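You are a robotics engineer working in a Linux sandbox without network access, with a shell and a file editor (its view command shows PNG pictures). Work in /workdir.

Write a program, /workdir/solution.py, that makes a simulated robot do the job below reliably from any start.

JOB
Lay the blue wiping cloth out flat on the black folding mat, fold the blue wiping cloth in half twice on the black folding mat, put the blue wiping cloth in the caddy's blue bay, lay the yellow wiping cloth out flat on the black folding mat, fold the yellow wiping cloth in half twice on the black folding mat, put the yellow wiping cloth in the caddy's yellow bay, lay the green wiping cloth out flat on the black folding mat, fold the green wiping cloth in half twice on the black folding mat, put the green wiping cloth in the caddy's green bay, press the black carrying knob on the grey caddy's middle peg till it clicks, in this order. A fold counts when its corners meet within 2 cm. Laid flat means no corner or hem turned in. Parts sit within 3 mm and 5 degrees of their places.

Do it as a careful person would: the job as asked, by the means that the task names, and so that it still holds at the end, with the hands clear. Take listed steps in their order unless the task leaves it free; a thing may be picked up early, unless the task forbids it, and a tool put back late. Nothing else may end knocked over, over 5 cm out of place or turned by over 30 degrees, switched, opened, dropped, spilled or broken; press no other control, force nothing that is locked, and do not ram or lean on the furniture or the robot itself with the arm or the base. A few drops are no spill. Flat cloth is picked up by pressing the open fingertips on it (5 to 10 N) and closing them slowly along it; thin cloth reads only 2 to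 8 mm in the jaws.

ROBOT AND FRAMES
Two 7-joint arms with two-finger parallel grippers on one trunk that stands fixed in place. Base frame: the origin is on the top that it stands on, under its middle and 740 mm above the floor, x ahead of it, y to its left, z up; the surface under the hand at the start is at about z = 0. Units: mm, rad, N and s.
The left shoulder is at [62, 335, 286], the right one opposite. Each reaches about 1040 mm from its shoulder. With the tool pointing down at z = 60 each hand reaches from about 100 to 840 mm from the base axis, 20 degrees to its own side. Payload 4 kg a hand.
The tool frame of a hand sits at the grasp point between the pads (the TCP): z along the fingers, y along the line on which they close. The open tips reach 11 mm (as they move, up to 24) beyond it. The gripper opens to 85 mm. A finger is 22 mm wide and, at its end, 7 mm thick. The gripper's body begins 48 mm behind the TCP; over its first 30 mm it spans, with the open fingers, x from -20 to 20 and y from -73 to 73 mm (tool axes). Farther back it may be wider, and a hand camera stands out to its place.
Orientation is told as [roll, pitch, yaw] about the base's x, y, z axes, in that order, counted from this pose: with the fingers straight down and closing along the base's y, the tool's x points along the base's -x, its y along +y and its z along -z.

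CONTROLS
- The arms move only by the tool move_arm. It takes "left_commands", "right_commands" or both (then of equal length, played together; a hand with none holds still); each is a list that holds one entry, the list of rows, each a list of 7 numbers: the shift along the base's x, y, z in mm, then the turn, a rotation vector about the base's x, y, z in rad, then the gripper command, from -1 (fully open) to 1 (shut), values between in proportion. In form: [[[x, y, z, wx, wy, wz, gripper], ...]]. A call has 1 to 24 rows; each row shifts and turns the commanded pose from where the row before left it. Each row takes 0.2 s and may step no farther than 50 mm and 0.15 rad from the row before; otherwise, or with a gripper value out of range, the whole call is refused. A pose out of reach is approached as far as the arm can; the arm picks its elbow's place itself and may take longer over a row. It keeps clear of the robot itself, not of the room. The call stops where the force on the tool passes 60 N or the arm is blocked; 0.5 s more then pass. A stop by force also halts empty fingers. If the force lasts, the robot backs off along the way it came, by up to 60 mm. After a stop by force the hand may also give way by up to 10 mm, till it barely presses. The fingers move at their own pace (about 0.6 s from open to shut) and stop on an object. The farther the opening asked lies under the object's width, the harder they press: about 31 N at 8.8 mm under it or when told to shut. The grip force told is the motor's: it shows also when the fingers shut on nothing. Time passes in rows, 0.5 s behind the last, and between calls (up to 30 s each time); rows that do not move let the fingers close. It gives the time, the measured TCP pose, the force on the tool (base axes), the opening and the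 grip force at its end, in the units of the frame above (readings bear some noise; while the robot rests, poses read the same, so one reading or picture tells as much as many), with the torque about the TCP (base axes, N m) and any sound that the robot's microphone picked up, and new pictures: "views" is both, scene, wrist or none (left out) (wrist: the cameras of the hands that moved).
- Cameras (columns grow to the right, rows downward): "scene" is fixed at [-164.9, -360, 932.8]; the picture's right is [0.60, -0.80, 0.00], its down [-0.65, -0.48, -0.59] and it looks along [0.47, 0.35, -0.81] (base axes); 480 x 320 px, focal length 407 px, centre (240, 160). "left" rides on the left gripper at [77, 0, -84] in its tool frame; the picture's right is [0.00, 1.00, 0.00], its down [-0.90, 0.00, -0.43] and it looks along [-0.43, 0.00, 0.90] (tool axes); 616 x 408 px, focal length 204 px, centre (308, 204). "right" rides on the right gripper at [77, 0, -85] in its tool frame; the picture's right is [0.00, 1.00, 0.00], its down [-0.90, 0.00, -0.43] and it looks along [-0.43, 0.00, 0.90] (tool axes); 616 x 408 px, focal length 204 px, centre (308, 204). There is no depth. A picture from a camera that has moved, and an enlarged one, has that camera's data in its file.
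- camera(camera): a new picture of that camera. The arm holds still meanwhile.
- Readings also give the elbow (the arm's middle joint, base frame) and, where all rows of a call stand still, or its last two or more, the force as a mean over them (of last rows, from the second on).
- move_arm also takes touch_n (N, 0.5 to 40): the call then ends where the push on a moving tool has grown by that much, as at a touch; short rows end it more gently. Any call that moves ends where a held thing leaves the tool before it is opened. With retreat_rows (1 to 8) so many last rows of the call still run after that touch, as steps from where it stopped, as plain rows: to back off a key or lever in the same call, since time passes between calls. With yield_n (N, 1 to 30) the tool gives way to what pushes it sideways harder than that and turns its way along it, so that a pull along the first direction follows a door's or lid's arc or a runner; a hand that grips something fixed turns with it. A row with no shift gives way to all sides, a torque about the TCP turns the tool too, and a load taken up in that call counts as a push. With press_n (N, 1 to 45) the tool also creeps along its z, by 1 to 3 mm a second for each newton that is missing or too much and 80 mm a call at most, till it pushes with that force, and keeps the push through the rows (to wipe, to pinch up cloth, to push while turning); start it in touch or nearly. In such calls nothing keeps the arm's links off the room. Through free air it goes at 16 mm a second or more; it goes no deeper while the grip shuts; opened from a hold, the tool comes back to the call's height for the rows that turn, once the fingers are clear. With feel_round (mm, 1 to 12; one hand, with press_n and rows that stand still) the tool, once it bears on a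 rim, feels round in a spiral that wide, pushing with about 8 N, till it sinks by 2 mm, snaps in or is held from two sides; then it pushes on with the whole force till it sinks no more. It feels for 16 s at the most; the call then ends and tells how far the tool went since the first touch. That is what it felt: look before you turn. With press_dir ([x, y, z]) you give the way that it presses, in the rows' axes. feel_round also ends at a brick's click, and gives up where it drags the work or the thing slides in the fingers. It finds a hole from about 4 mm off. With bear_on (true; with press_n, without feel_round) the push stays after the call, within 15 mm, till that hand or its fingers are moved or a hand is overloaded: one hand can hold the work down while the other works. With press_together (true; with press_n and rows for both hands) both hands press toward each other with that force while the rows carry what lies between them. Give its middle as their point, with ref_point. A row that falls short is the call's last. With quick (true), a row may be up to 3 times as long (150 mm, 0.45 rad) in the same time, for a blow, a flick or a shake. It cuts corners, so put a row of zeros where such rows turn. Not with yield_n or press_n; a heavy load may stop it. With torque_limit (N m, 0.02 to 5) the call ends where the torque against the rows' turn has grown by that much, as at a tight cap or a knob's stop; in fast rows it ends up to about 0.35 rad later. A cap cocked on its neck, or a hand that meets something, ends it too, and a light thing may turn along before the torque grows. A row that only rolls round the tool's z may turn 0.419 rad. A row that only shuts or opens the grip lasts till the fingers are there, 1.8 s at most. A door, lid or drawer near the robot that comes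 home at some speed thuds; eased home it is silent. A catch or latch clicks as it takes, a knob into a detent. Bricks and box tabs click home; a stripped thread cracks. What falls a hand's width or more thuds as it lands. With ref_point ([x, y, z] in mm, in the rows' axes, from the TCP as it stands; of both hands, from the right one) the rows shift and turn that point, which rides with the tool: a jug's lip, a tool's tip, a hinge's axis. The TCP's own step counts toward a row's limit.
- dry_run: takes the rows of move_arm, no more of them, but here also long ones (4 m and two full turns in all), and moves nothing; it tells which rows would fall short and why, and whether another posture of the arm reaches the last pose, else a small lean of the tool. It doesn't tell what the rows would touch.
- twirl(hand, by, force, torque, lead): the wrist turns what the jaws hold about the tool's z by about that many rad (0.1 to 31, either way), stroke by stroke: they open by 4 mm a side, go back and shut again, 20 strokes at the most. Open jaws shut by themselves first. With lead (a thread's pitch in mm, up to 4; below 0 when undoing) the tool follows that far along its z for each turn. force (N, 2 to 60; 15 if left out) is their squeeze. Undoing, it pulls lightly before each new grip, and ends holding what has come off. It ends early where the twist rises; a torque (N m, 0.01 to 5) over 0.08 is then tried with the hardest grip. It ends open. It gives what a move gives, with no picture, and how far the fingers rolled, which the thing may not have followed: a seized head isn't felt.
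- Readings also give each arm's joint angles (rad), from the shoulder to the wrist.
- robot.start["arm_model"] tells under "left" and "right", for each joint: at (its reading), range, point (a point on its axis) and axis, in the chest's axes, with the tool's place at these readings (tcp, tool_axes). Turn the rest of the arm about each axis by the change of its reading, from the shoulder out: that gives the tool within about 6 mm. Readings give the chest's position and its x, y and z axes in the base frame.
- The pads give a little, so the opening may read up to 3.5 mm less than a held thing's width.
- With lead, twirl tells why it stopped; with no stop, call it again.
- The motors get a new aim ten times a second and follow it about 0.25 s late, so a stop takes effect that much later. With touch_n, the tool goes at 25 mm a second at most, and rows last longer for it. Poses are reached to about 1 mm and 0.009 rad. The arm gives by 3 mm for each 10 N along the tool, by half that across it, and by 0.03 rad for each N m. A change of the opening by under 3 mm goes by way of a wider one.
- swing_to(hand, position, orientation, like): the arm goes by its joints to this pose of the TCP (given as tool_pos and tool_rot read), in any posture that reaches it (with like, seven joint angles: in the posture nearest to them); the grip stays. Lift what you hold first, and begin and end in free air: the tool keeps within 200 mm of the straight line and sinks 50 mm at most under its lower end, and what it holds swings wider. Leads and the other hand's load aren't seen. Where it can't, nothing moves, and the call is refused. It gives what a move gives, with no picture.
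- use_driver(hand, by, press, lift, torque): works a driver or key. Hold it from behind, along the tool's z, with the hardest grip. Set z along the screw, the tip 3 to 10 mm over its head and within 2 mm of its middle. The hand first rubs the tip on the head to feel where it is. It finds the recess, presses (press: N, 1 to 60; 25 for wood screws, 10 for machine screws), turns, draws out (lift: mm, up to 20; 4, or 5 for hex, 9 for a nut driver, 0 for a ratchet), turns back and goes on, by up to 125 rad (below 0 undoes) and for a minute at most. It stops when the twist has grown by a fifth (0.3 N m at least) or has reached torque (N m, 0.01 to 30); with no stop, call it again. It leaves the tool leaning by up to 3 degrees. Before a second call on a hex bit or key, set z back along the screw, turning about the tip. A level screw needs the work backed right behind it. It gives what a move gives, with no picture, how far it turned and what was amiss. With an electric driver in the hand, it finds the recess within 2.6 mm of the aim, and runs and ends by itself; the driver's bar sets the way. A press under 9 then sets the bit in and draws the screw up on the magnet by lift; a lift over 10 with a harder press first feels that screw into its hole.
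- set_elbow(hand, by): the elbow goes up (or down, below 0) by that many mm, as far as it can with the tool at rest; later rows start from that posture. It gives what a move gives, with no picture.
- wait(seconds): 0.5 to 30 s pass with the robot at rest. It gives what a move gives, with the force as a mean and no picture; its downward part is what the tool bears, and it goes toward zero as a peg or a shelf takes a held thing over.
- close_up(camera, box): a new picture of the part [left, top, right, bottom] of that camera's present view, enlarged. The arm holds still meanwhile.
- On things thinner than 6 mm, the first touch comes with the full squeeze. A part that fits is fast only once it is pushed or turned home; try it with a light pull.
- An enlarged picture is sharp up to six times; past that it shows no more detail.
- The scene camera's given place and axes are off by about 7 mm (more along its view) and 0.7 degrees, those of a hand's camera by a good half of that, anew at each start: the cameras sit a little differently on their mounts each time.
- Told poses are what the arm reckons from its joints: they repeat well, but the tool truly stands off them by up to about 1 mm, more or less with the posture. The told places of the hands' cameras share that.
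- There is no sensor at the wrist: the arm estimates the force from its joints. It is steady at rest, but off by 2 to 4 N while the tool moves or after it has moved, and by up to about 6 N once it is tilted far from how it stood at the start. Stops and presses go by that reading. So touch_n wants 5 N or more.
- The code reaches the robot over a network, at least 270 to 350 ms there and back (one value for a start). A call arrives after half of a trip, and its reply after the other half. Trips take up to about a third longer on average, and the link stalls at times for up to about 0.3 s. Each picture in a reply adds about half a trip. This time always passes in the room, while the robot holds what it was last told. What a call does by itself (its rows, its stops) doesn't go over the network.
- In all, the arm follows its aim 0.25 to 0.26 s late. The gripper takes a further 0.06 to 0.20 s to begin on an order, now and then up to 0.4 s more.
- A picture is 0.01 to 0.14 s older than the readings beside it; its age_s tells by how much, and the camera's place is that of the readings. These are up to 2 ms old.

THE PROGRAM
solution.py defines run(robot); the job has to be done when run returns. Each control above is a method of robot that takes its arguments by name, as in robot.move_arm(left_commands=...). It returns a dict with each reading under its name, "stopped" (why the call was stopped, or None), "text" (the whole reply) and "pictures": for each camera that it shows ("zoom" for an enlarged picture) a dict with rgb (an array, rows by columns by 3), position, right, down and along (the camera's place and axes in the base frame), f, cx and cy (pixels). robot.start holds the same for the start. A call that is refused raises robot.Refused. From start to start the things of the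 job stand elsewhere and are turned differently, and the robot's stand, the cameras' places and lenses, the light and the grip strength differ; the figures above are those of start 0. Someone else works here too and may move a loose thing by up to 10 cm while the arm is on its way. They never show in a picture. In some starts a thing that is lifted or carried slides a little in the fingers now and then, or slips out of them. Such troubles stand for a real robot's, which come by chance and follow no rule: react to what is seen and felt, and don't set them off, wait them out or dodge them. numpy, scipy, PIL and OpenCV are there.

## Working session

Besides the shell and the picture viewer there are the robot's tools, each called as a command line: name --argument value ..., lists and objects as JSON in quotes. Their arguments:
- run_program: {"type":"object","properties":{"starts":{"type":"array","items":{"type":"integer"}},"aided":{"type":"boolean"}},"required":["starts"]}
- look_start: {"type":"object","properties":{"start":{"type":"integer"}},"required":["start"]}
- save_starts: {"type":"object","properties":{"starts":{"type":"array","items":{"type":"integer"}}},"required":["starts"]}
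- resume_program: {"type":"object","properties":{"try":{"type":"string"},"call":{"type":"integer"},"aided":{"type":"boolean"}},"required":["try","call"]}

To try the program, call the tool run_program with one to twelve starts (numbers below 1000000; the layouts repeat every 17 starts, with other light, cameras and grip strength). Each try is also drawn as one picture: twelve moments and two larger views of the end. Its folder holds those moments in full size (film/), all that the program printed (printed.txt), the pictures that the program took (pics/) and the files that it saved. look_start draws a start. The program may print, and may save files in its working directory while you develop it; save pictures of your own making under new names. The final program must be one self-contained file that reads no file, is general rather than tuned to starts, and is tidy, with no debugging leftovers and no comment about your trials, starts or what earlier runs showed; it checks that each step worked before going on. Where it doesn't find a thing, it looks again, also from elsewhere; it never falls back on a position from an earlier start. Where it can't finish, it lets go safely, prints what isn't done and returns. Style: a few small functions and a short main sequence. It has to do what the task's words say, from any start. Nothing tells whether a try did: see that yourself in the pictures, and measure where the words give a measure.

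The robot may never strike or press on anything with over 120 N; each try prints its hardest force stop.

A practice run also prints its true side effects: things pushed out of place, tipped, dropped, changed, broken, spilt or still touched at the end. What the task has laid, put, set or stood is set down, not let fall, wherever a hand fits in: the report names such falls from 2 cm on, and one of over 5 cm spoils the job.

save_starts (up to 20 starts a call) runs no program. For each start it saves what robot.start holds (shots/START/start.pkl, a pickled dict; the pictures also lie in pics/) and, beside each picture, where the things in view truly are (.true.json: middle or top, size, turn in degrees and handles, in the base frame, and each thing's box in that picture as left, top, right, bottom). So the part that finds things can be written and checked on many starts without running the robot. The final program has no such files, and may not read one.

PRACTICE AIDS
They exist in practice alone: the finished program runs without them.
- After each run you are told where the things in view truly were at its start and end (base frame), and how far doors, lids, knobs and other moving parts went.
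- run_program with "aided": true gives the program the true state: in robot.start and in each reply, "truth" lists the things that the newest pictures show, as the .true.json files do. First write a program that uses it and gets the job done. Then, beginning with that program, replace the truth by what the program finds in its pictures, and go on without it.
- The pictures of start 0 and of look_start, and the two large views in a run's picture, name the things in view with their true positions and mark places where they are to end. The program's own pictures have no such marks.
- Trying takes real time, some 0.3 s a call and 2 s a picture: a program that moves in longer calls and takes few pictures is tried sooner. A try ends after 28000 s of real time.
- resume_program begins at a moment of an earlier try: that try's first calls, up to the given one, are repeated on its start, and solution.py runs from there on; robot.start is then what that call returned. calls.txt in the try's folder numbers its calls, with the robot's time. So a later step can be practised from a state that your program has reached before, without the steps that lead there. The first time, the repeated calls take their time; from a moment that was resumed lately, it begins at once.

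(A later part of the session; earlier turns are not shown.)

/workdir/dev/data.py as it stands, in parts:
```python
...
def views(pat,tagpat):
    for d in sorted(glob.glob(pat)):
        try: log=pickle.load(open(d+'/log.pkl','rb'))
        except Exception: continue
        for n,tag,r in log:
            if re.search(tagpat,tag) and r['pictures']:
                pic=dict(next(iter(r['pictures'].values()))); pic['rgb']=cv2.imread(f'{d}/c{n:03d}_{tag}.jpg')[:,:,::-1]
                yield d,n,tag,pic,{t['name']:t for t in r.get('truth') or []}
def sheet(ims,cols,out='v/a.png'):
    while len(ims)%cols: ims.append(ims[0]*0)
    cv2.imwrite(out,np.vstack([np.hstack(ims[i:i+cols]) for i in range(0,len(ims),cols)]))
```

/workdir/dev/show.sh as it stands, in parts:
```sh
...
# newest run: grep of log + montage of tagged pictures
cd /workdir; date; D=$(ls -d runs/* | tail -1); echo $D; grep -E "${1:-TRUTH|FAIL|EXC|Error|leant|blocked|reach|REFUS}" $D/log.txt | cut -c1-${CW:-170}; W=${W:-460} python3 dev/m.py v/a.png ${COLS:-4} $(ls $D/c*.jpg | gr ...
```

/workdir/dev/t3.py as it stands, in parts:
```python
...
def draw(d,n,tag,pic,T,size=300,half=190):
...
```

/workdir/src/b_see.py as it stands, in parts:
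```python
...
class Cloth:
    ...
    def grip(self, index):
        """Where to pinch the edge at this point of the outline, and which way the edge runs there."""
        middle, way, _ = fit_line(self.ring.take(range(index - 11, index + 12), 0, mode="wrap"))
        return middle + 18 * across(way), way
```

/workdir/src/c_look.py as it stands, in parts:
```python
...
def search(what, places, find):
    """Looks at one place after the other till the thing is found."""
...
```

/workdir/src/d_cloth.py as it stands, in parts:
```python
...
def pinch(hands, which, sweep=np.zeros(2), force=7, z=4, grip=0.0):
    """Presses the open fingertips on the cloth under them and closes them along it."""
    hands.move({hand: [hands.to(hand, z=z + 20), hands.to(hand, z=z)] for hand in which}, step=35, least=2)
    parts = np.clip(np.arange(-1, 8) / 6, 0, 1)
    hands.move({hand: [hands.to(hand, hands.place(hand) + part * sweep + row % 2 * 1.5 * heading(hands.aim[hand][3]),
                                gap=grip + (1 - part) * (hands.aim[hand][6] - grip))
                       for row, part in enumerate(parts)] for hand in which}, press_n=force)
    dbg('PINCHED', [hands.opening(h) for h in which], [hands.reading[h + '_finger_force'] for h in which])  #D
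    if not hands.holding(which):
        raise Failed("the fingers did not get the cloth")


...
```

run_program --starts '[0,1,2,3,4,5,6,7,8,9,10,11]' --aided true

```text
start 0: the program ran to its end; ended at 483 s after 152 calls; force stops 0; side effects: none; picture: runs/032_start0/film.png
truly, at the start (base frame, mm): blue wiping cloth middle [311.0, -80.0, 17.0], its own corners [[380.0, 11.0, 3.0], [357.0, -106.0, 3.0], [292.0, -200.0, 23.0], [257.0, -50.0, 3.0]], 40% lying open; black folding mat top [360.0, -95.0, 2.0], turned -90.0 degrees; caddy's blue bay top [278.0, 166.0, 4.0], turned -90.0 degrees; yellow wiping cloth middle [267.0, -376.0, 16.0], its own corners [[228.0, -382.0, 1.0], [260.0, -469.0, 2.0], [338.0, -311.0, 1.0], [189.0, -277.0, 3.0]], 41% lying open; caddy's yellow bay top [278.0, 331.0, 4.0], turned -90.0 degrees; green wiping cloth middle [505.0, -386.0, 14.0], its own corners [[393.0, -314.0, 1.0], [535.0, -343.0, 1.0], [596.0, -387.0, 1.0], [523.0, -507.0, 7.0]], 40% lying open; caddy's green bay top [443.0, 166.0, 4.0], turned -90.0 degrees; black carrying knob middle [510.0, 359.0, 29.0], turned -4.0 degrees; hand paste tin middle [670.0, -260.0, 30.0], turned -90.0 degrees; hairnet box middle [670.0, -460.0, 35.0], turned -87.0 degrees; glove box middle [670.0, 140.0, 30.0], turned -93.0 degrees; grey caddy middle [360.0, 248.0, 27.0], turned -90.0 degrees; swab box middle [670.0, -70.0, 23.0], turned -91.0 degrees
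truly, at the end (base frame, mm): blue wiping cloth middle [266.0, -8.0, 11.0], its own corners [[273.0, -3.0, 13.0], [269.0, -21.0, 12.0], [355.0, -92.0, 13.0], [313.0, -56.0, 19.0]], 31% lying open; black folding mat top [360.0, -95.0, 2.0], turned -90.0 degrees; caddy's blue bay top [278.0, 166.0, 4.0], turned -90.0 degrees; yellow wiping cloth middle [267.0, -376.0, 16.0], its own corners [[228.0, -382.0, 1.0], [260.0, -469.0, 2.0], [338.0, -311.0, 1.0], [189.0, -277.0, 3.0]], 41% lying open; caddy's yellow bay top [278.0, 331.0, 4.0], turned -90.0 degrees; green wiping cloth middle [505.0, -386.0, 14.0], its own corners [[393.0, -314.0, 1.0], [535.0, -343.0, 1.0], [596.0, -387.0, 1.0], [523.0, -507.0, 7.0]], 40% lying open; caddy's green bay top [443.0, 166.0, 4.0], turned -90.0 degrees; black carrying knob middle [510.0, 359.0, 29.0], turned -4.0 degrees; grey caddy middle [360.0, 248.0, 27.0], turned -90.0 degrees; glove box middle [670.0, 140.0, 30.0], turned -93.0 degrees; swab box middle [670.0, -70.0, 23.0], turned -91.0 degrees

start 1: the program ran to its end; ended at 491 s after 164 calls; force stops 0; side effects: none; picture: runs/032_start1/film.png
truly, at the start (base frame, mm): blue wiping cloth middle [320.0, -89.0, 16.0], its own corners [[371.0, 7.0, 3.0], [373.0, -112.0, 3.0], [341.0, -197.0, 3.0], [272.0, -44.0, 3.0]], 39% lying open; black folding mat top [360.0, -95.0, 2.0], turned -90.0 degrees; caddy's blue bay top [278.0, 165.0, 4.0], turned -90.0 degrees; yellow wiping cloth middle [267.0, -334.0, 15.0], its own corners [[207.0, -348.0, 19.0], [225.0, -423.0, 1.0], [404.0, -295.0, 3.0], [227.0, -215.0, 5.0]], 47% lying open; caddy's yellow bay top [278.0, 330.0, 4.0], turned -90.0 degrees; green wiping cloth middle [524.0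, -372.0, 15.0], its own corners [[413.0, -299.0, 1.0], [554.0, -318.0, 1.0], [620.0, -348.0, 1.0], [540.0, -496.0, 4.0]], 41% lying open; caddy's green bay top [443.0, 165.0, 4.0], turned -90.0 degrees; black carrying knob middle [480.0, 316.0, 29.0], turned -41.0 degrees; hand paste tin middle [670.0, -260.0, 30.0], turned -90.0 degrees; glove box middle [670.0, 140.0, 30.0], turned -93.0 degrees; grey caddy middle [360.0, 248.0, 27.0], turned -90.0 degrees; swab box middle [670.0, -70.0, 23.0], turned -91.0 degrees; hairnet box middle [670.0, -460.0, 35.0], turned -87.0 degrees
truly, at the end (base frame, mm): blue wiping cloth middle [268.0, 17.0, 15.0], its own corners [[345.0, -39.0, 18.0], [274.0, 10.0, 34.0], [273.0, -17.0, 33.0], [258.0, 19.0, 3.0]], 18% lying open; black folding mat top [360.0, -95.0, 2.0], turned -90.0 degrees; caddy's blue bay top [278.0, 165.0, 4.0], turned -90.0 degrees; yellow wiping cloth middle [267.0, -334.0, 15.0], its own corners [[207.0, -348.0, 19.0], [225.0, -423.0, 1.0], [404.0, -294.0, 3.0], [227.0, -215.0, 5.0]], 47% lying open; caddy's yellow bay top [278.0, 330.0, 4.0], turned -90.0 degrees; green wiping cloth middle [524.0, -372.0, 15.0], its own corners [[413.0, -299.0, 1.0], [554.0, -318.0, 1.0], [620.0, -348.0, 1.0], [540.0, -496.0, 4.0]], 41% lying open; caddy's green bay top [443.0, 165.0, 4.0], turned -90.0 degrees; black carrying knob middle [480.0, 316.0, 29.0], turned -41.0 degrees; grey caddy middle [360.0, 248.0, 27.0], turned -90.0 degrees; glove box middle [670.0, 140.0, 30.0], turned -93.0 degrees; swab box middle [670.0, -70.0, 23.0], turned -91.0 degrees

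start 2: the program ran to its end; ended at 482 s after 161 calls; force stops 0; side effects: none; picture: runs/032_start2/film.png
truly, at the start (base frame, mm): blue wiping cloth middle [280.0, -46.0, 16.0], its own corners [[321.0, 49.0, 3.0], [348.0, -71.0, 3.0], [271.0, -175.0, 3.0], [228.0, -1.0, 3.0]], 44% lying open; black folding mat top [310.0, -95.0, 2.0], turned -90.0 degrees; caddy's blue bay top [228.0, 165.0, 4.0], turned -90.0 degrees; yellow wiping cloth middle [206.0, -341.0, 14.0], its own corners [[164.0, -367.0, 1.0], [208.0, -448.0, 1.0], [286.0, -234.0, 3.0], [117.0, -258.0, 1.0]], 42% lying open; caddy's yellow bay top [228.0, 330.0, 4.0], turned -90.0 degrees; green wiping cloth middle [438.0, -369.0, 21.0], its own corners [[358.0, -324.0, 1.0], [479.0, -340.0, 1.0], [525.0, -390.0, 1.0], [451.0, -471.0, 9.0]], 28% lying open; caddy's green bay top [393.0, 165.0, 4.0], turned -90.0 degrees; black carrying knob middle [403.0, 284.0, 29.0], turned 61.0 degrees; hairnet box middle [620.0, -460.0, 35.0], turned -87.0 degrees; hand paste tin middle [620.0, -260.0, 30.0], turned -90.0 degrees; glove box middle [620.0, 140.0, 30.0], turned -93.0 degrees; swab box middle [620.0, -70.0, 23.0], turned -91.0 degrees; grey caddy middle [310.0, 248.0, 27.0], turned -90.0 degrees
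truly, at the end (base frame, mm): blue wiping cloth middle [219.0, 162.0, 13.0], its own corners [[149.0, 207.0, 5.0], [168.0, 215.0, 5.0], [172.0, 224.0, 8.0], [175.0, 235.0, 6.0]], 28% lying open; black folding mat top [310.0, -95.0, 2.0], turned -90.0 degrees; caddy's blue bay top [228.0, 165.0, 4.0], turned -90.0 degrees; yellow wiping cloth middle [306.0, -91.0, 4.0], its own corners [[398.0, -218.0, 3.0], [167.0, -189.0, 4.0], [217.0, 31.0, 15.0], [447.0, 15.0, 5.0]], 88% lying open; caddy's yellow bay top [228.0, 330.0, 4.0], turned -90.0 degrees; green wiping cloth middle [438.0, -369.0, 21.0], its own corners [[358.0, -324.0, 1.0], [479.0, -340.0, 1.0], [525.0, -390.0, 1.0], [451.0, -471.0, 9.0]], 28% lying open; caddy's green bay top [393.0, 165.0, 4.0], turned -90.0 degrees; black carrying knob middle [403.0, 284.0, 29.0], turned 61.0 degrees; grey caddy middle [310.0, 248.0, 27.0], turned -90.0 degrees; glove box middle [620.0, 140.0, 30.0], turned -93.0 degrees; swab box middle [620.0, -70.0, 23.0], turned -91.0 degrees; hand paste tin middle [620.0, -260.0, 30.0], turned -90.0 degrees

start 3: the program ran to its end; ended at 482 s after 145 calls; force stops 0; side effects: none; picture: runs/032_start3/film.png
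truly, at the start (base frame, mm): blue wiping cloth middle [322.0, -119.0, 16.0], its own corners [[384.0, -26.0, 3.0], [365.0, -140.0, 3.0], [355.0, -238.0, 11.0], [269.0, -97.0, 3.0]], 41% lying open; black folding mat top [360.0, -95.0, 2.0], turned -90.0 degrees; caddy's blue bay top [278.0, 165.0, 4.0], turned -90.0 degrees; yellow wiping cloth middle [280.0, -384.0, 17.0], its own corners [[225.0, -385.0, 19.0], [236.0, -473.0, 1.0], [383.0, -318.0, 1.0], [223.0, -278.0, 1.0]], 41% lying open; caddy's yellow bay top [278.0, 330.0, 4.0], turned -90.0 degrees; green wiping cloth middle [486.0, -381.0, 21.0], its own corners [[454.0, -296.0, 1.0], [549.0, -347.0, 1.0], [562.0, -432.0, 1.0], [461.0, -483.0, 9.0]], 29% lying open; caddy's green bay top [443.0, 165.0, 4.0], turned -90.0 degrees; black carrying knob middle [442.0, 233.0, 29.0], turned 84.0 degrees; glove box middle [670.0, 140.0, 30.0], turned -93.0 degrees; swab box middle [670.0, -70.0, 23.0], turned -91.0 degrees; hand paste tin middle [670.0, -260.0, 30.0], turned -90.0 degrees; hairnet box middle [670.0, -460.0, 35.0], turned -87.0 degrees; grey caddy middle [360.0, 248.0, 27.0], turned -90.0 degrees
truly, at the end (base frame, mm): blue wiping cloth middle [313.0, -1.0, 19.0], its own corners [[301.0, -48.0, 14.0], [381.0, -49.0, 15.0], [282.0, -17.0, 10.0], [261.0, 5.0, 35.0]], 21% lying open; black folding mat top [360.0, -95.0, 2.0], turned -90.0 degrees; caddy's blue bay top [278.0, 165.0, 4.0], turned -90.0 degrees; yellow wiping cloth middle [280.0, -384.0, 17.0], its own corners [[224.0, -385.0, 19.0], [236.0, -473.0, 1.0], [383.0, -318.0, 1.0], [223.0, -278.0, 1.0]], 41% lying open; caddy's yellow bay top [278.0, 330.0, 4.0], turned -90.0 degrees; green wiping cloth middle [486.0, -381.0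, 21.0], its own corners [[454.0, -296.0, 1.0], [549.0, -347.0, 1.0], [562.0, -432.0, 1.0], [461.0, -483.0, 9.0]], 29% lying open; caddy's green bay top [443.0, 165.0, 4.0], turned -90.0 degrees; black carrying knob middle [442.0, 233.0, 29.0], turned 84.0 degrees; grey caddy middle [360.0, 248.0, 27.0], turned -90.0 degrees; glove box middle [670.0, 140.0, 30.0], turned -93.0 degrees; swab box middle [670.0, -70.0, 23.0], turned -91.0 degrees

start 4: the program ran to its end; ended at 525 s after 180 calls; force stops 0; side effects: none; picture: runs/032_start4/film.png
truly, at the start (base frame, mm): blue wiping cloth middle [321.0, -76.0, 17.0], its own corners [[392.0, 8.0, 3.0], [364.0, -102.0, 3.0], [343.0, -204.0, 13.0], [273.0, -27.0, 3.0]], 40% lying open; black folding mat top [360.0, -95.0, 2.0], turned -90.0 degrees; caddy's blue bay top [278.0, 165.0, 4.0], turned -90.0 degrees; yellow wiping cloth middle [217.0, -337.0, 19.0], its own corners [[188.0, -364.0, 1.0], [214.0, -433.0, 18.0], [307.0, -278.0, 1.0], [160.0, -270.0, 3.0]], 32% lying open; caddy's yellow bay top [278.0, 330.0, 4.0], turned -90.0 degrees; green wiping cloth middle [513.0, -357.0, 15.0], its own corners [[385.0, -339.0, 1.0], [531.0, -296.0, 1.0], [593.0, -326.0, 1.0], [586.0, -456.0, 8.0]], 40% lying open; caddy's green bay top [443.0, 165.0, 4.0], turned -90.0 degrees; black carrying knob middle [472.0, 371.0, 29.0], turned -171.0 degrees; hairnet box middle [670.0, -460.0, 35.0], turned -87.0 degrees; hand paste tin middle [670.0, -260.0, 30.0], turned -90.0 degrees; glove box middle [670.0, 140.0, 30.0], turned -93.0 degrees; swab box middle [670.0, -70.0, 23.0], turned -91.0 degrees; grey caddy middle [360.0, 248.0, 27.0], turned -90.0 degrees
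truly, at the end (base frame, mm): blue wiping cloth middle [353.0, -94.0, 5.0], its own corners [[471.0, -217.0, 8.0], [247.0, -210.0, 15.0], [261.0, 27.0, 17.0], [470.0, 23.0, 3.0]], 90% lying open; black folding mat top [360.0, -95.0, 2.0], turned -90.0 degrees; caddy's blue bay top [278.0, 165.0, 4.0], turned -90.0 degrees; yellow wiping cloth middle [217.0, -337.0, 19.0], its own corners [[188.0, -364.0, 1.0], [214.0, -433.0, 18.0], [307.0, -278.0, 1.0], [160.0, -270.0, 3.0]], 32% lying open; caddy's yellow bay top [278.0, 330.0, 4.0], turned -90.0 degrees; green wiping cloth middle [513.0, -357.0, 15.0], its own corners [[385.0, -339.0, 1.0], [531.0, -296.0, 1.0], [593.0, -326.0, 1.0], [586.0, -456.0, 8.0]], 40% lying open; caddy's green bay top [443.0, 165.0, 4.0], turned -90.0 degrees; black carrying knob middle [472.0, 371.0, 29.0], turned -171.0 degrees; grey caddy middle [360.0, 248.0, 27.0], turned -90.0 degrees; glove box middle [670.0, 140.0, 30.0], turned -93.0 degrees; swab box middle [670.0, -70.0, 23.0], turned -91.0 degrees

start 5: the program ran to its end; ended at 491 s after 170 calls; force stops 0; side effects: none; picture: runs/032_start5/film.png
truly, at the start (base frame, mm): blue wiping cloth middle [339.0, -49.0, 17.0], its own corners [[345.0, 41.0, 3.0], [382.0, -77.0, 3.0], [373.0, -162.0, 11.0], [297.0, -19.0, 4.0]], 42% lying open; black folding mat top [360.0, -95.0, 2.0], turned -90.0 degrees; caddy's blue bay top [278.0, 166.0, 4.0], turned -90.0 degrees; yellow wiping cloth middle [246.0, -372.0, 23.0], its own corners [[181.0, -368.0, 5.0], [192.0, -438.0, 6.0], [364.0, -379.0, 1.0], [238.0, -269.0, 1.0]], 33% lying open; caddy's yellow bay top [278.0, 331.0, 4.0], turned -90.0 degrees; green wiping cloth middle [506.0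, -396.0, 17.0], its own corners [[432.0, -331.0, 23.0], [527.0, -343.0, 1.0], [599.0, -369.0, 1.0], [562.0, -504.0, 7.0]], 36% lying open; caddy's green bay top [443.0, 166.0, 4.0], turned -90.0 degrees; black carrying knob middle [405.0, 313.0, 29.0], turned -152.0 degrees; grey caddy middle [360.0, 248.0, 27.0], turned -90.0 degrees; glove box middle [670.0, 140.0, 30.0], turned -93.0 degrees; swab box middle [670.0, -70.0, 23.0], turned -91.0 degrees; hand paste tin middle [670.0, -260.0, 30.0], turned -90.0 degrees
truly, at the end (base frame, mm): blue wiping cloth middle [296.0, 167.0, 23.0], its own corners [[222.0, 219.0, 5.0], [307.0, 159.0, 5.0], [323.0, 179.0, 9.0], [263.0, 230.0, 5.0]], 25% lying open; black folding mat top [360.0, -95.0, 2.0], turned -90.0 degrees; caddy's blue bay top [278.0, 166.0, 4.0], turned -90.0 degrees; yellow wiping cloth middle [246.0, -372.0, 23.0], its own corners [[181.0, -368.0, 5.0], [192.0, -438.0, 6.0], [364.0, -379.0, 1.0], [238.0, -269.0, 1.0]], 33% lying open; caddy's yellow bay top [278.0, 331.0, 4.0], turned -90.0 degrees; green wiping cloth middle [506.0, -396.0, 17.0], its own corners [[432.0, -331.0, 23.0], [527.0, -343.0, 1.0], [599.0, -369.0, 1.0], [562.0, -504.0, 7.0]], 36% lying open; caddy's green bay top [443.0, 166.0, 4.0], turned -90.0 degrees; black carrying knob middle [405.0, 313.0, 29.0], turned -152.0 degrees; grey caddy middle [360.0, 248.0, 27.0], turned -90.0 degrees; hairnet box middle [670.0, -460.0, 35.0], turned -87.0 degrees; hand paste tin middle [670.0, -260.0, 30.0], turned -90.0 degrees

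start 6: the program ran to its end; ended at 507 s after 157 calls; force stops 1, the hardest at 60 N; side effects: none; picture: runs/032_start6/film.png
truly, at the start (base frame, mm): blue wiping cloth middle [374.0, -57.0, 20.0], its own corners [[415.0, 31.0, 3.0], [406.0, -72.0, 3.0], [375.0, -175.0, 3.0], [318.0, -11.0, 22.0]], 32% lying open; black folding mat top [360.0, -95.0, 2.0], turned -90.0 degrees; caddy's blue bay top [278.0, 165.0, 4.0], turned -90.0 degrees; yellow wiping cloth middle [275.0, -389.0, 15.0], its own corners [[225.0, -398.0, 25.0], [237.0, -458.0, 1.0], [407.0, -368.0, 4.0], [226.0, -275.0, 5.0]], 43% lying open; caddy's yellow bay top [278.0, 330.0, 4.0], turned -90.0 degrees; green wiping cloth middle [492.0, -421.0, 14.0], its own corners [[391.0, -338.0, 1.0], [535.0, -395.0, 1.0], [592.0, -435.0, 1.0], [520.0, -530.0, 7.0]], 40% lying open; caddy's green bay top [443.0, 165.0, 4.0], turned -90.0 degrees; black carrying knob middle [474.0, 357.0, 29.0], turned -14.0 degrees; grey caddy middle [360.0, 248.0, 27.0], turned -90.0 degrees; glove box middle [670.0, 140.0, 30.0], turned -93.0 degrees; hand paste tin middle [670.0, -260.0, 30.0], turned -90.0 degrees; hairnet box middle [670.0, -460.0, 35.0], turned -87.0 degrees; swab box middle [670.0, -70.0, 23.0], turned -91.0 degrees
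truly, at the end (base frame, mm): blue wiping cloth middle [445.0, -44.0, 12.0], its own corners [[400.0, 65.0, 46.0], [427.0, -53.0, 3.0], [484.0, -197.0, 29.0], [417.0, -22.0, 11.0]], 30% lying open; black folding mat top [360.0, -95.0, 2.0], turned -90.0 degrees; caddy's blue bay top [278.0, 165.0, 4.0], turned -90.0 degrees; yellow wiping cloth middle [275.0, -389.0, 15.0], its own corners [[225.0, -398.0, 25.0], [237.0, -458.0, 1.0], [407.0, -368.0, 4.0], [226.0, -275.0, 5.0]], 43% lying open; caddy's yellow bay top [278.0, 330.0, 4.0], turned -90.0 degrees; green wiping cloth middle [492.0, -421.0, 14.0], its own corners [[391.0, -338.0, 1.0], [535.0, -395.0, 1.0], [592.0, -435.0, 1.0], [520.0, -530.0, 7.0]], 40% lying open; caddy's green bay top [443.0, 165.0, 4.0], turned -90.0 degrees; black carrying knob middle [474.0, 357.0, 29.0], turned -14.0 degrees; grey caddy middle [360.0, 248.0, 27.0], turned -90.0 degrees; glove box middle [670.0, 140.0, 30.0], turned -93.0 degrees; swab box middle [670.0, -70.0, 23.0], turned -91.0 degrees

start 7: the program ran to its end; ended at 518 s after 165 calls; force stops 0; side effects: none; picture: runs/032_start7/film.png
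truly, at the start (base frame, mm): blue wiping cloth middle [342.0, -68.0, 16.0], its own corners [[394.0, 14.0, 3.0], [400.0, -107.0, 4.0], [337.0, -195.0, 3.0], [310.0, -10.0, 3.0]], 41% lying open; black folding mat top [360.0, -95.0, 2.0], turned -90.0 degrees; caddy's blue bay top [278.0, 166.0, 4.0], turned -90.0 degrees; yellow wiping cloth middle [242.0, -366.0, 15.0], its own corners [[189.0, -378.0, 14.0], [237.0, -451.0, 1.0], [284.0, -270.0, 1.0], [160.0, -277.0, 1.0]], 39% lying open; caddy's yellow bay top [278.0, 331.0, 4.0], turned -90.0 degrees; green wiping cloth middle [507.0, -389.0, 16.0], its own corners [[386.0, -335.0, 3.0], [544.0, -330.0, 1.0], [587.0, -367.0, 1.0], [547.0, -503.0, 7.0]], 39% lying open; caddy's green bay top [443.0, 166.0, 4.0], turned -90.0 degrees; black carrying knob middle [475.0, 313.0, 29.0], turned -21.0 degrees; glove box middle [670.0, 140.0, 30.0], turned -93.0 degrees; swab box middle [670.0, -70.0, 23.0], turned -91.0 degrees; grey caddy middle [360.0, 248.0, 27.0], turned -90.0 degrees; hand paste tin middle [670.0, -260.0, 30.0], turned -90.0 degrees
truly, at the end (base frame, mm): blue wiping cloth middle [299.0, -79.0, 19.0], its own corners [[323.0, -26.0, 7.0], [263.0, -19.0, 3.0], [240.0, -34.0, 3.0], [331.0, -150.0, 24.0]], 25% lying open; black folding mat top [360.0, -95.0, 2.0], turned -90.0 degrees; caddy's blue bay top [278.0, 166.0, 4.0], turned -90.0 degrees; yellow wiping cloth middle [242.0, -366.0, 15.0], its own corners [[189.0, -378.0, 14.0], [237.0, -451.0, 1.0], [284.0, -270.0, 1.0], [160.0, -277.0, 1.0]], 39% lying open; caddy's yellow bay top [278.0, 331.0, 4.0], turned -90.0 degrees; green wiping cloth middle [507.0, -389.0, 16.0], its own corners [[386.0, -335.0, 3.0], [544.0, -330.0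, 1.0], [587.0, -367.0, 1.0], [547.0, -503.0, 7.0]], 39% lying open; caddy's green bay top [443.0, 166.0, 4.0], turned -90.0 degrees; black carrying knob middle [475.0, 313.0, 29.0], turned -21.0 degrees; grey caddy middle [360.0, 248.0, 27.0], turned -90.0 degrees; glove box middle [670.0, 140.0, 30.0], turned -93.0 degrees; swab box middle [670.0, -70.0, 23.0], turned -91.0 degrees

start 8: the program ran to its end; ended at 487 s after 178 calls; force stops 0; side effects: none; picture: runs/032_start8/film.png
truly, at the start (base frame, mm): blue wiping cloth middle [361.0, -55.0, 16.0], its own corners [[411.0, 36.0, 3.0], [421.0, -78.0, 3.0], [356.0, -182.0, 3.0], [312.0, -21.0, 3.0]], 44% lying open; black folding mat top [360.0, -95.0, 2.0], turned -90.0 degrees; caddy's blue bay top [278.0, 165.0, 4.0], turned -90.0 degrees; yellow wiping cloth middle [262.0, -342.0, 20.0], its own corners [[208.0, -341.0, 13.0], [224.0, -433.0, 9.0], [354.0, -282.0, 1.0], [231.0, -246.0, 1.0]], 35% lying open; green wiping cloth middle [489.0, -428.0, 15.0], its own corners [[395.0, -331.0, 2.0], [531.0, -386.0, 1.0], [581.0, -450.0, 1.0], [477.0, -552.0, 5.0]], 41% lying open; caddy's green bay top [443.0, 165.0, 4.0], turned -90.0 degrees; black carrying knob middle [510.0, 385.0, 29.0], turned -56.0 degrees; glove box middle [670.0, 140.0, 30.0], turned -93.0 degrees; hand paste tin middle [670.0, -260.0, 30.0], turned -90.0 degrees; swab box middle [670.0, -70.0, 23.0], turned -91.0 degrees; hairnet box middle [670.0, -460.0, 35.0], turned -87.0 degrees; grey caddy middle [360.0, 248.0, 27.0], turned -90.0 degrees
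truly, at the end (base frame, mm): blue wiping cloth middle [278.0, 174.0, 24.0], its own corners [[336.0, 147.0, 15.0], [268.0, 229.0, 20.0], [229.0, 222.0, 5.0], [303.0, 137.0, 11.0]], 18% lying open; black folding mat top [360.0, -95.0, 2.0], turned -90.0 degrees; yellow wiping cloth middle [297.0, -58.0, 12.0], its own corners [[356.0, -169.0, 3.0], [402.0, -9.0, 3.0], [221.0, 36.0, 3.0], [257.0, -6.0, 3.0]], 47% lying open; green wiping cloth middle [489.0, -428.0, 15.0], its own corners [[395.0, -331.0, 2.0], [531.0, -386.0, 1.0], [581.0, -450.0, 1.0], [477.0, -552.0, 5.0]], 41% lying open; caddy's green bay top [443.0, 165.0, 4.0], turned -90.0 degrees; black carrying knob middle [510.0, 385.0, 29.0], turned -56.0 degrees; grey caddy middle [360.0, 248.0, 27.0], turned -90.0 degrees; swab box middle [670.0, -70.0, 23.0], turned -91.0 degrees

start 9: the program ran to its end; ended at 483 s after 157 calls; force stops 0; side effects: none; picture: runs/032_start9/film.png
truly, at the start (base frame, mm): blue wiping cloth middle [348.0, -61.0, 18.0], its own corners [[416.0, 16.0, 3.0], [400.0, -90.0, 3.0], [339.0, -179.0, 9.0], [314.0, -16.0, 3.0]], 39% lying open; black folding mat top [360.0, -95.0, 2.0], turned -90.0 degrees; caddy's blue bay top [278.0, 165.0, 4.0], turned -90.0 degrees; yellow wiping cloth middle [266.0, -385.0, 14.0], its own corners [[183.0, -419.0, 16.0], [220.0, -466.0, 1.0], [388.0, -343.0, 1.0], [211.0, -273.0, 1.0]], 42% lying open; caddy's yellow bay top [278.0, 330.0, 4.0], turned -90.0 degrees; green wiping cloth middle [461.0, -359.0, 18.0], its own corners [[383.0, -287.0, 31.0], [505.0, -300.0, 1.0], [546.0, -341.0, 1.0], [501.0, -475.0, 5.0]], 34% lying open; caddy's green bay top [443.0, 165.0, 4.0], turned -90.0 degrees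; black carrying knob middle [424.0, 351.0, 29.0], turned 86.0 degrees; hand paste tin middle [670.0, -260.0, 30.0], turned -90.0 degrees; grey caddy middle [360.0, 248.0, 27.0], turned -90.0 degrees; glove box middle [670.0, 140.0, 30.0], turned -93.0 degrees; hairnet box middle [670.0, -460.0, 35.0], turned -87.0 degrees; swab box middle [670.0, -70.0, 23.0], turned -91.0 degrees
truly, at the end (base frame, mm): blue wiping cloth middle [280.0, -144.0, 20.0], its own corners [[353.0, -80.0, 3.0], [289.0, -42.0, 3.0], [268.0, -226.0, 18.0], [321.0, -199.0, 11.0]], 31% lying open; black folding mat top [360.0, -95.0, 2.0], turned -90.0 degrees; caddy's blue bay top [278.0, 165.0, 4.0], turned -90.0 degrees; yellow wiping cloth middle [266.0, -385.0, 14.0], its own corners [[183.0, -419.0, 16.0], [220.0, -466.0, 1.0], [388.0, -343.0, 1.0], [211.0, -273.0, 1.0]], 42% lying open; caddy's yellow bay top [278.0, 330.0, 4.0], turned -90.0 degrees; green wiping cloth middle [461.0, -359.0, 18.0], its own corners [[383.0, -287.0, 31.0], [505.0, -300.0, 1.0], [546.0, -341.0, 1.0], [501.0, -475.0, 5.0]], 34% lying open; caddy's green bay top [443.0, 165.0, 4.0], turned -90.0 degrees; black carrying knob middle [424.0, 351.0, 29.0], turned 86.0 degrees; grey caddy middle [360.0, 248.0, 27.0], turned -90.0 degrees; glove box middle [670.0, 140.0, 30.0], turned -93.0 degrees; swab box middle [670.0, -70.0, 23.0], turned -91.0 degrees

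start 10: the program ran to its end; ended at 522 s after 198 calls; force stops 0; side effects: none; picture: runs/032_start10/film.png
truly, at the start (base frame, mm): blue wiping cloth middle [326.0, -63.0, 16.0], its own corners [[389.0, 8.0, 3.0], [378.0, -103.0, 3.0], [307.0, -188.0, 3.0], [291.0, -23.0, 5.0]], 41% lying open; black folding mat top [360.0, -95.0, 2.0], turned -90.0 degrees; caddy's blue bay top [278.0, 166.0, 4.0], turned -90.0 degrees; yellow wiping cloth middle [254.0, -357.0, 15.0], its own corners [[184.0, -376.0, 25.0], [223.0, -452.0, 1.0], [373.0, -290.0, 2.0], [204.0, -260.0, 1.0]], 42% lying open; caddy's yellow bay top [278.0, 331.0, 4.0], turned -90.0 degrees; green wiping cloth middle [505.0, -365.0, 17.0], its own corners [[393.0, -302.0, 1.0], [545.0, -318.0, 1.0], [592.0, -353.0, 1.0], [546.0, -482.0, 1.0]], 39% lying open; caddy's green bay top [443.0, 166.0, 4.0], turned -90.0 degrees; black carrying knob middle [480.0, 354.0, 29.0], turned 91.0 degrees; glove box middle [670.0, 140.0, 30.0], turned -93.0 degrees; swab box middle [670.0, -70.0, 23.0], turned -91.0 degrees; grey caddy middle [360.0, 248.0, 27.0], turned -90.0 degrees; hand paste tin middle [670.0, -260.0, 30.0], turned -90.0 degrees
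truly, at the end (base frame, mm): blue wiping cloth middle [392.0, -75.0, 6.0], its own corners [[468.0, 41.0, 23.0], [428.0, -186.0, 7.0], [257.0, -174.0, 5.0], [318.0, 47.0, 7.0]], 71% lying open; black folding mat top [360.0, -95.0, 2.0], turned -90.0 degrees; caddy's blue bay top [278.0, 166.0, 4.0], turned -90.0 degrees; yellow wiping cloth middle [254.0, -357.0, 15.0], its own corners [[184.0, -376.0, 25.0], [223.0, -452.0, 1.0], [373.0, -290.0, 2.0], [204.0, -260.0, 1.0]], 42% lying open; green wiping cloth middle [505.0, -365.0, 17.0], its own corners [[393.0, -302.0, 1.0], [545.0, -318.0, 1.0], [592.0, -353.0, 1.0], [546.0, -482.0, 1.0]], 39% lying open; caddy's green bay top [443.0, 166.0, 4.0], turned -90.0 degrees; black carrying knob middle [480.0, 354.0, 29.0], turned 91.0 degrees; grey caddy middle [360.0, 248.0, 27.0], turned -90.0 degrees; glove box middle [670.0, 140.0, 30.0], turned -93.0 degrees; swab box middle [670.0, -70.0, 23.0], turned -91.0 degrees

start 11: the program ran to its end; ended at 509 s after 150 calls; force stops 0; side effects: none; picture: runs/032_start11/film.png
truly, at the start (base frame, mm): blue wiping cloth middle [344.0, -61.0, 17.0], its own corners [[392.0, 33.0, 3.0], [395.0, -99.0, 4.0], [367.0, -183.0, 7.0], [296.0, -14.0, 3.0]], 40% lying open; black folding mat top [360.0, -95.0, 2.0], turned -90.0 degrees; caddy's blue bay top [278.0, 165.0, 4.0], turned -90.0 degrees; yellow wiping cloth middle [272.0, -370.0, 14.0], its own corners [[187.0, -371.0, 1.0], [208.0, -444.0, 1.0], [371.0, -325.0, 1.0], [228.0, -249.0, 5.0]], 46% lying open; caddy's yellow bay top [278.0, 330.0, 4.0], turned -90.0 degrees; green wiping cloth middle [501.0, -436.0, 15.0], its own corners [[388.0, -363.0, 1.0], [531.0, -388.0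, 1.0], [592.0, -434.0, 1.0], [510.0, -556.0, 7.0]], 39% lying open; caddy's green bay top [443.0, 165.0, 4.0], turned -90.0 degrees; black carrying knob middle [423.0, 280.0, 29.0], turned -14.0 degrees; grey caddy middle [360.0, 248.0, 27.0], turned -90.0 degrees; glove box middle [670.0, 140.0, 30.0], turned -93.0 degrees; hairnet box middle [670.0, -460.0, 35.0], turned -87.0 degrees; hand paste tin middle [670.0, -260.0, 30.0], turned -90.0 degrees; swab box middle [670.0, -70.0, 23.0], turned -91.0 degrees
truly, at the end (base frame, mm): blue wiping cloth middle [287.0, -70.0, 10.0], its own corners [[398.0, -148.0, 6.0], [276.0, -197.0, 3.0], [286.0, 35.0, 13.0], [296.0, 2.0, 23.0]], 44% lying open; black folding mat top [360.0, -95.0, 2.0], turned -90.0 degrees; caddy's blue bay top [278.0, 165.0, 4.0], turned -90.0 degrees; yellow wiping cloth middle [272.0, -370.0, 14.0], its own corners [[187.0, -371.0, 1.0], [208.0, -444.0, 1.0], [371.0, -325.0, 1.0], [228.0, -249.0, 5.0]], 46% lying open; caddy's yellow bay top [278.0, 330.0, 4.0], turned -90.0 degrees; green wiping cloth middle [501.0, -436.0, 15.0], its own corners [[388.0, -363.0, 1.0], [531.0, -388.0, 1.0], [592.0, -434.0, 1.0], [510.0, -556.0, 7.0]], 39% lying open; caddy's green bay top [443.0, 165.0, 4.0], turned -90.0 degrees; black carrying knob middle [423.0, 280.0, 29.0], turned -14.0 degrees; grey caddy middle [360.0, 248.0, 27.0], turned -90.0 degrees; glove box middle [670.0, 140.0, 30.0], turned -93.0 degrees; swab box middle [670.0, -70.0, 23.0], turned -91.0 degrees
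```

```bash
cd /workdir; cat > dev/sum.py <<'E'
"""one line per start: sum.py 032"""
import sys,glob,re
for d in sorted(glob.glob(f'runs/{sys.argv[1]}*'),key=lambda d:int(d.split('start')[1])):
    out=[]; last=''
    for l in open(d+'/log.txt'):
        w=l.split()
        if not w: continue
        if l[0]=='#': last=' '.join(w[:3]); n=w[0]
        elif w[0]=='TRUTH' and w[2]=='see': out.append(f"|{w[1][0]}{n} {w[5][1:] if w[5][0]=='0' else w[5]}")
        elif w[0]=='SEEN': out.append(f"|{w[1][0]}{n} {w[2]}")
        elif w[0]=='ACT': out.append(w[1][:2]+':'+','.join(x.replace('.00','').replace('.50','.5') for x in w[2:]))
        elif w[0]=='SPAN': out.append('s'+w[1].split('.')[0])
        elif w[0]=='SQUARE': out.append('Q'+w[1])
        elif w[0]=='FAILED': out.append('!'+('miss' if 'did not get' in l else 'lost' if 'lost' in l else ' '.join(w[1:7])))
        elif w[0]=='EXC': out.append('EXC')
        elif w[0]=='TEXT' and re.search('blocked|limit',l): out.append('['+(re.findall(r'\(([^()]* on [^()]*)\)',l) or ['stop'])[0]+']')
        elif w[0]=='TRUTH' and w[2] in('folded','bay'): out.append(f"<{w[2]} {w[9]}>")
    print(d.split('start')[1],last,' '.join(out))
E
python3 dev/sum.py 032
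```

```text
0 #152 [934] t=482.2 |b#25 .40 li:0 s264 |b#41 .30 li:0 s245 |b#55 .41 li:0 s196 |b#68 .40 dr:0 |b#77 .26 dr:0 |b#86 .22 dr:0 |b#95 .36 li:0 s174 |b#109 .25 li:0 s158 |b#123 .32 li:0 s141 |b#137 .30 li:0 s264 |b#152 .31
1 #164 [860] t=490.2 |b#25 .39 li:3.5 s193 |b#40 .74 li:3.5 s179 !lost |b#55 .21 dr:3.5 !miss |b#61 .20 dr:3.5 !lost |b#68 .24 dr:3.5 |b#77 .33 li:3.5 !lost |b#90 .23 li:3.5 !lost |b#103 .26 dr:3.5 |b#113 .29 li:3.5 !lost |b#126 .26 li:3.5 !lost |b#139 .24 dr:3.5 |b#148 .23 dr:3.5 |b#157 .21 dr:3.5 !lost |b#164 .18
2 #161 [770] t=480.9 |b#25 .44 li:0 s145 |b#40 .34 li:0 s142 |b#54 .41 li:0 s186 |b#68 .91 Q4 sm:18 |b#77 .96 Q4 <folded 245> fo:0,84,6,0 [forearm on something outside] <folded 12> st:0.90,40,4.40 <bay 38> |y#119 .42 dr:0 |y#129 .56 li:0 s180 |y#143 .85 Q3 sm:18 |y#152 .84 Q3 sm:18 |y#161 .88
3 #145 [677] t=481.1 |b#25 .41 li:3.5 !lost |b#37 .45 li:3.5 !miss |b#47 .51 li:3.5 !miss |b#57 .51 li:3.5 !lost |b#70 .30 li:3.5 !lost |b#83 .36 li:3.5 !lost |b#96 .29 li:3.5 !lost |b#109 .28 li:3.5 !lost |b#120 .29 li:3.5 s261 |b#136 .28 dr:3.5 |b#145 .21
4 #180 [729] t=524.3 |b#25 .40 li:0 s204 |b#40 .65 li:0 s200 |b#54 .84 Q4 sm:28 |b#63 .96 Q4 <folded 242> fo:0,44,10,-15 <folded 181> !the fold of the blue cloth |b#89 .32 li:0 s183 |b#103 .72 li:0 s176 |b#117 .92 Q4 sm:28 |b#126 .94 Q3 sm:18 |b#135 .95 Q2 li:0 s203 |b#148 .95 Q2 sm:28 |b#157 .95 Q3 sm:28 |b#166 .98 Q2 li:0 s175 |b#180 .90
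5 #170 [803] t=490.7 |b#25 .42 li:0 s264 |b#42 .38 li:0 s185 !lost |b#59 .23 dr:0 |b#68 .24 dr:0 |b#78 .38 li:0 s231 |b#92 .55 li:0 s193 |b#106 .63 li:0 s192 |b#120 .94 Q4 sm:18 |b#129 .96 Q4 <folded 244> fo:0,84,6,0 <folded 41> st:0.70,29,3.20 <bay 108> |y#170 .33
6 #157 [781] t=506.0 |b#25 .32 li:3.5 s234 !lost |b#41 .27 dr:3.5 !lost |b#49 .25 dr:3.5 |b#58 .39 li:3.5 !lost |b#71 .25 dr:3.5 |b#81 .38 li:3.5 !lost |b#94 .29 dr:3.5 [stop] |b#103 .28 li:3.5 !lost |b#116 .25 li:3.5 s256 |b#130 .29 li:3.5 !lost |b#143 .30 li:3.5 s166 |b#157 .30
7 #165 [718] t=517.4 |b#25 .41 li:3.5 !lost |b#37 .43 li:3.5 !lost |b#48 .44 li:3.5 !miss |b#58 .43 li:3.5 !miss |b#68 .46 li:3.5 !lost |b#81 .25 dr:3.5 |b#90 .31 dr:3.5 !lost |b#97 .31 dr:3.5 |b#106 .40 li:3.5 !lost |b#117 .56 li:3.5 !lost |b#128 .24 dr:3.5 !lost |b#136 .25 dr:3.5 !lost |b#143 .25 dr:3.5 |b#152 .34 li:3.5 !lost |b#165 .25
8 #178 [723] t=486.1 |b#25 .44 li:3.5 s204 |b#40 .67 li:3.5 s176 |b#54 .96 Q3 sm:28 |b#64 .94 Q3 sm:28 |b#73 .99 Q3 li:3.5 !lost |b#87 .87 Q3 sm:28 |b#97 .93 Q3 sm:18 |b#106 .98 Q3 li:3.5 s206 |b#119 .99 Q4 <folded 248> fo:0,44,10,-15 <folded 43> st:0.90,40,2 <bay 130> |y#160 .35 dr:3.5 !miss |y#168 .37 dr:3.5 |y#178 .47
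9 #157 [752] t=482.5 |b#25 .39 li:3.5 !lost |b#39 .37 li:3.5 !miss |b#49 .41 li:3.5 s181 |b#63 .81 Q3 sm:18 |b#73 .76 Q3 sm:18 |b#82 .76 Q4 sm:28 |b#91 .77 Q4 sm:28 |b#100 .77 Q4 li:3.5 s191 !lost |b#114 .39 dr:3.5 |b#123 .23 dr:3.5 |b#132 .28 li:3.5 s224 |b#146 .32 li:3.5 !lost |b#157 .31
10 #198 [758] t=521.6 |b#25 .41 li:0 s207 |b#40 .64 li:0 s150 |b#54 .91 Q4 sm:18 |b#64 .93 Q3 sm:18 |b#73 .95 Q3 li:0 s197 |b#86 .88 Q4 sm:18 |b#95 .84 Q4 sm:18 |b#104 .84 Q3 li:0 s202 |b#117 .97 Q3 sm:18 |b#126 .95 Q3 sm:18 |b#135 .95 Q3 li:0 s205 |b#148 .80 Q4 sm:18 |b#158 .74 Q4 sm:18 |b#167 .74 Q4 sm:18 |b#176 .75 Q4 sm:28 |b#185 .73 Q4 li:0 s201 |b#198 .71
11 #150 [830] t=507.9 |b#25 .40 li:3.5 s189 |b#40 .72 li:3.5 !lost |b#53 .23 li:3.5 s264 |b#69 .27 li:3.5 !lost |b#82 .21 dr:3.5 |b#91 .32 dr:3.5 |b#100 .35 li:3.5 s228 |b#114 .51 li:3.5 !miss |b#124 .52 li:3.5 !lost |b#136 .31 li:3.5 s208 |b#150 .44
```

```bash
cd /workdir
python3 - <<'E'
import sys; sys.path.insert(0,'dev')
from t3 import *
ims=[]
for s in (4,10,8):
    ims+=[draw(*v,size=240,half=170) for v in views(f'runs/032_start{s}','see')]
sheet(ims[:48],8)
E
```

```text
(no output)
```

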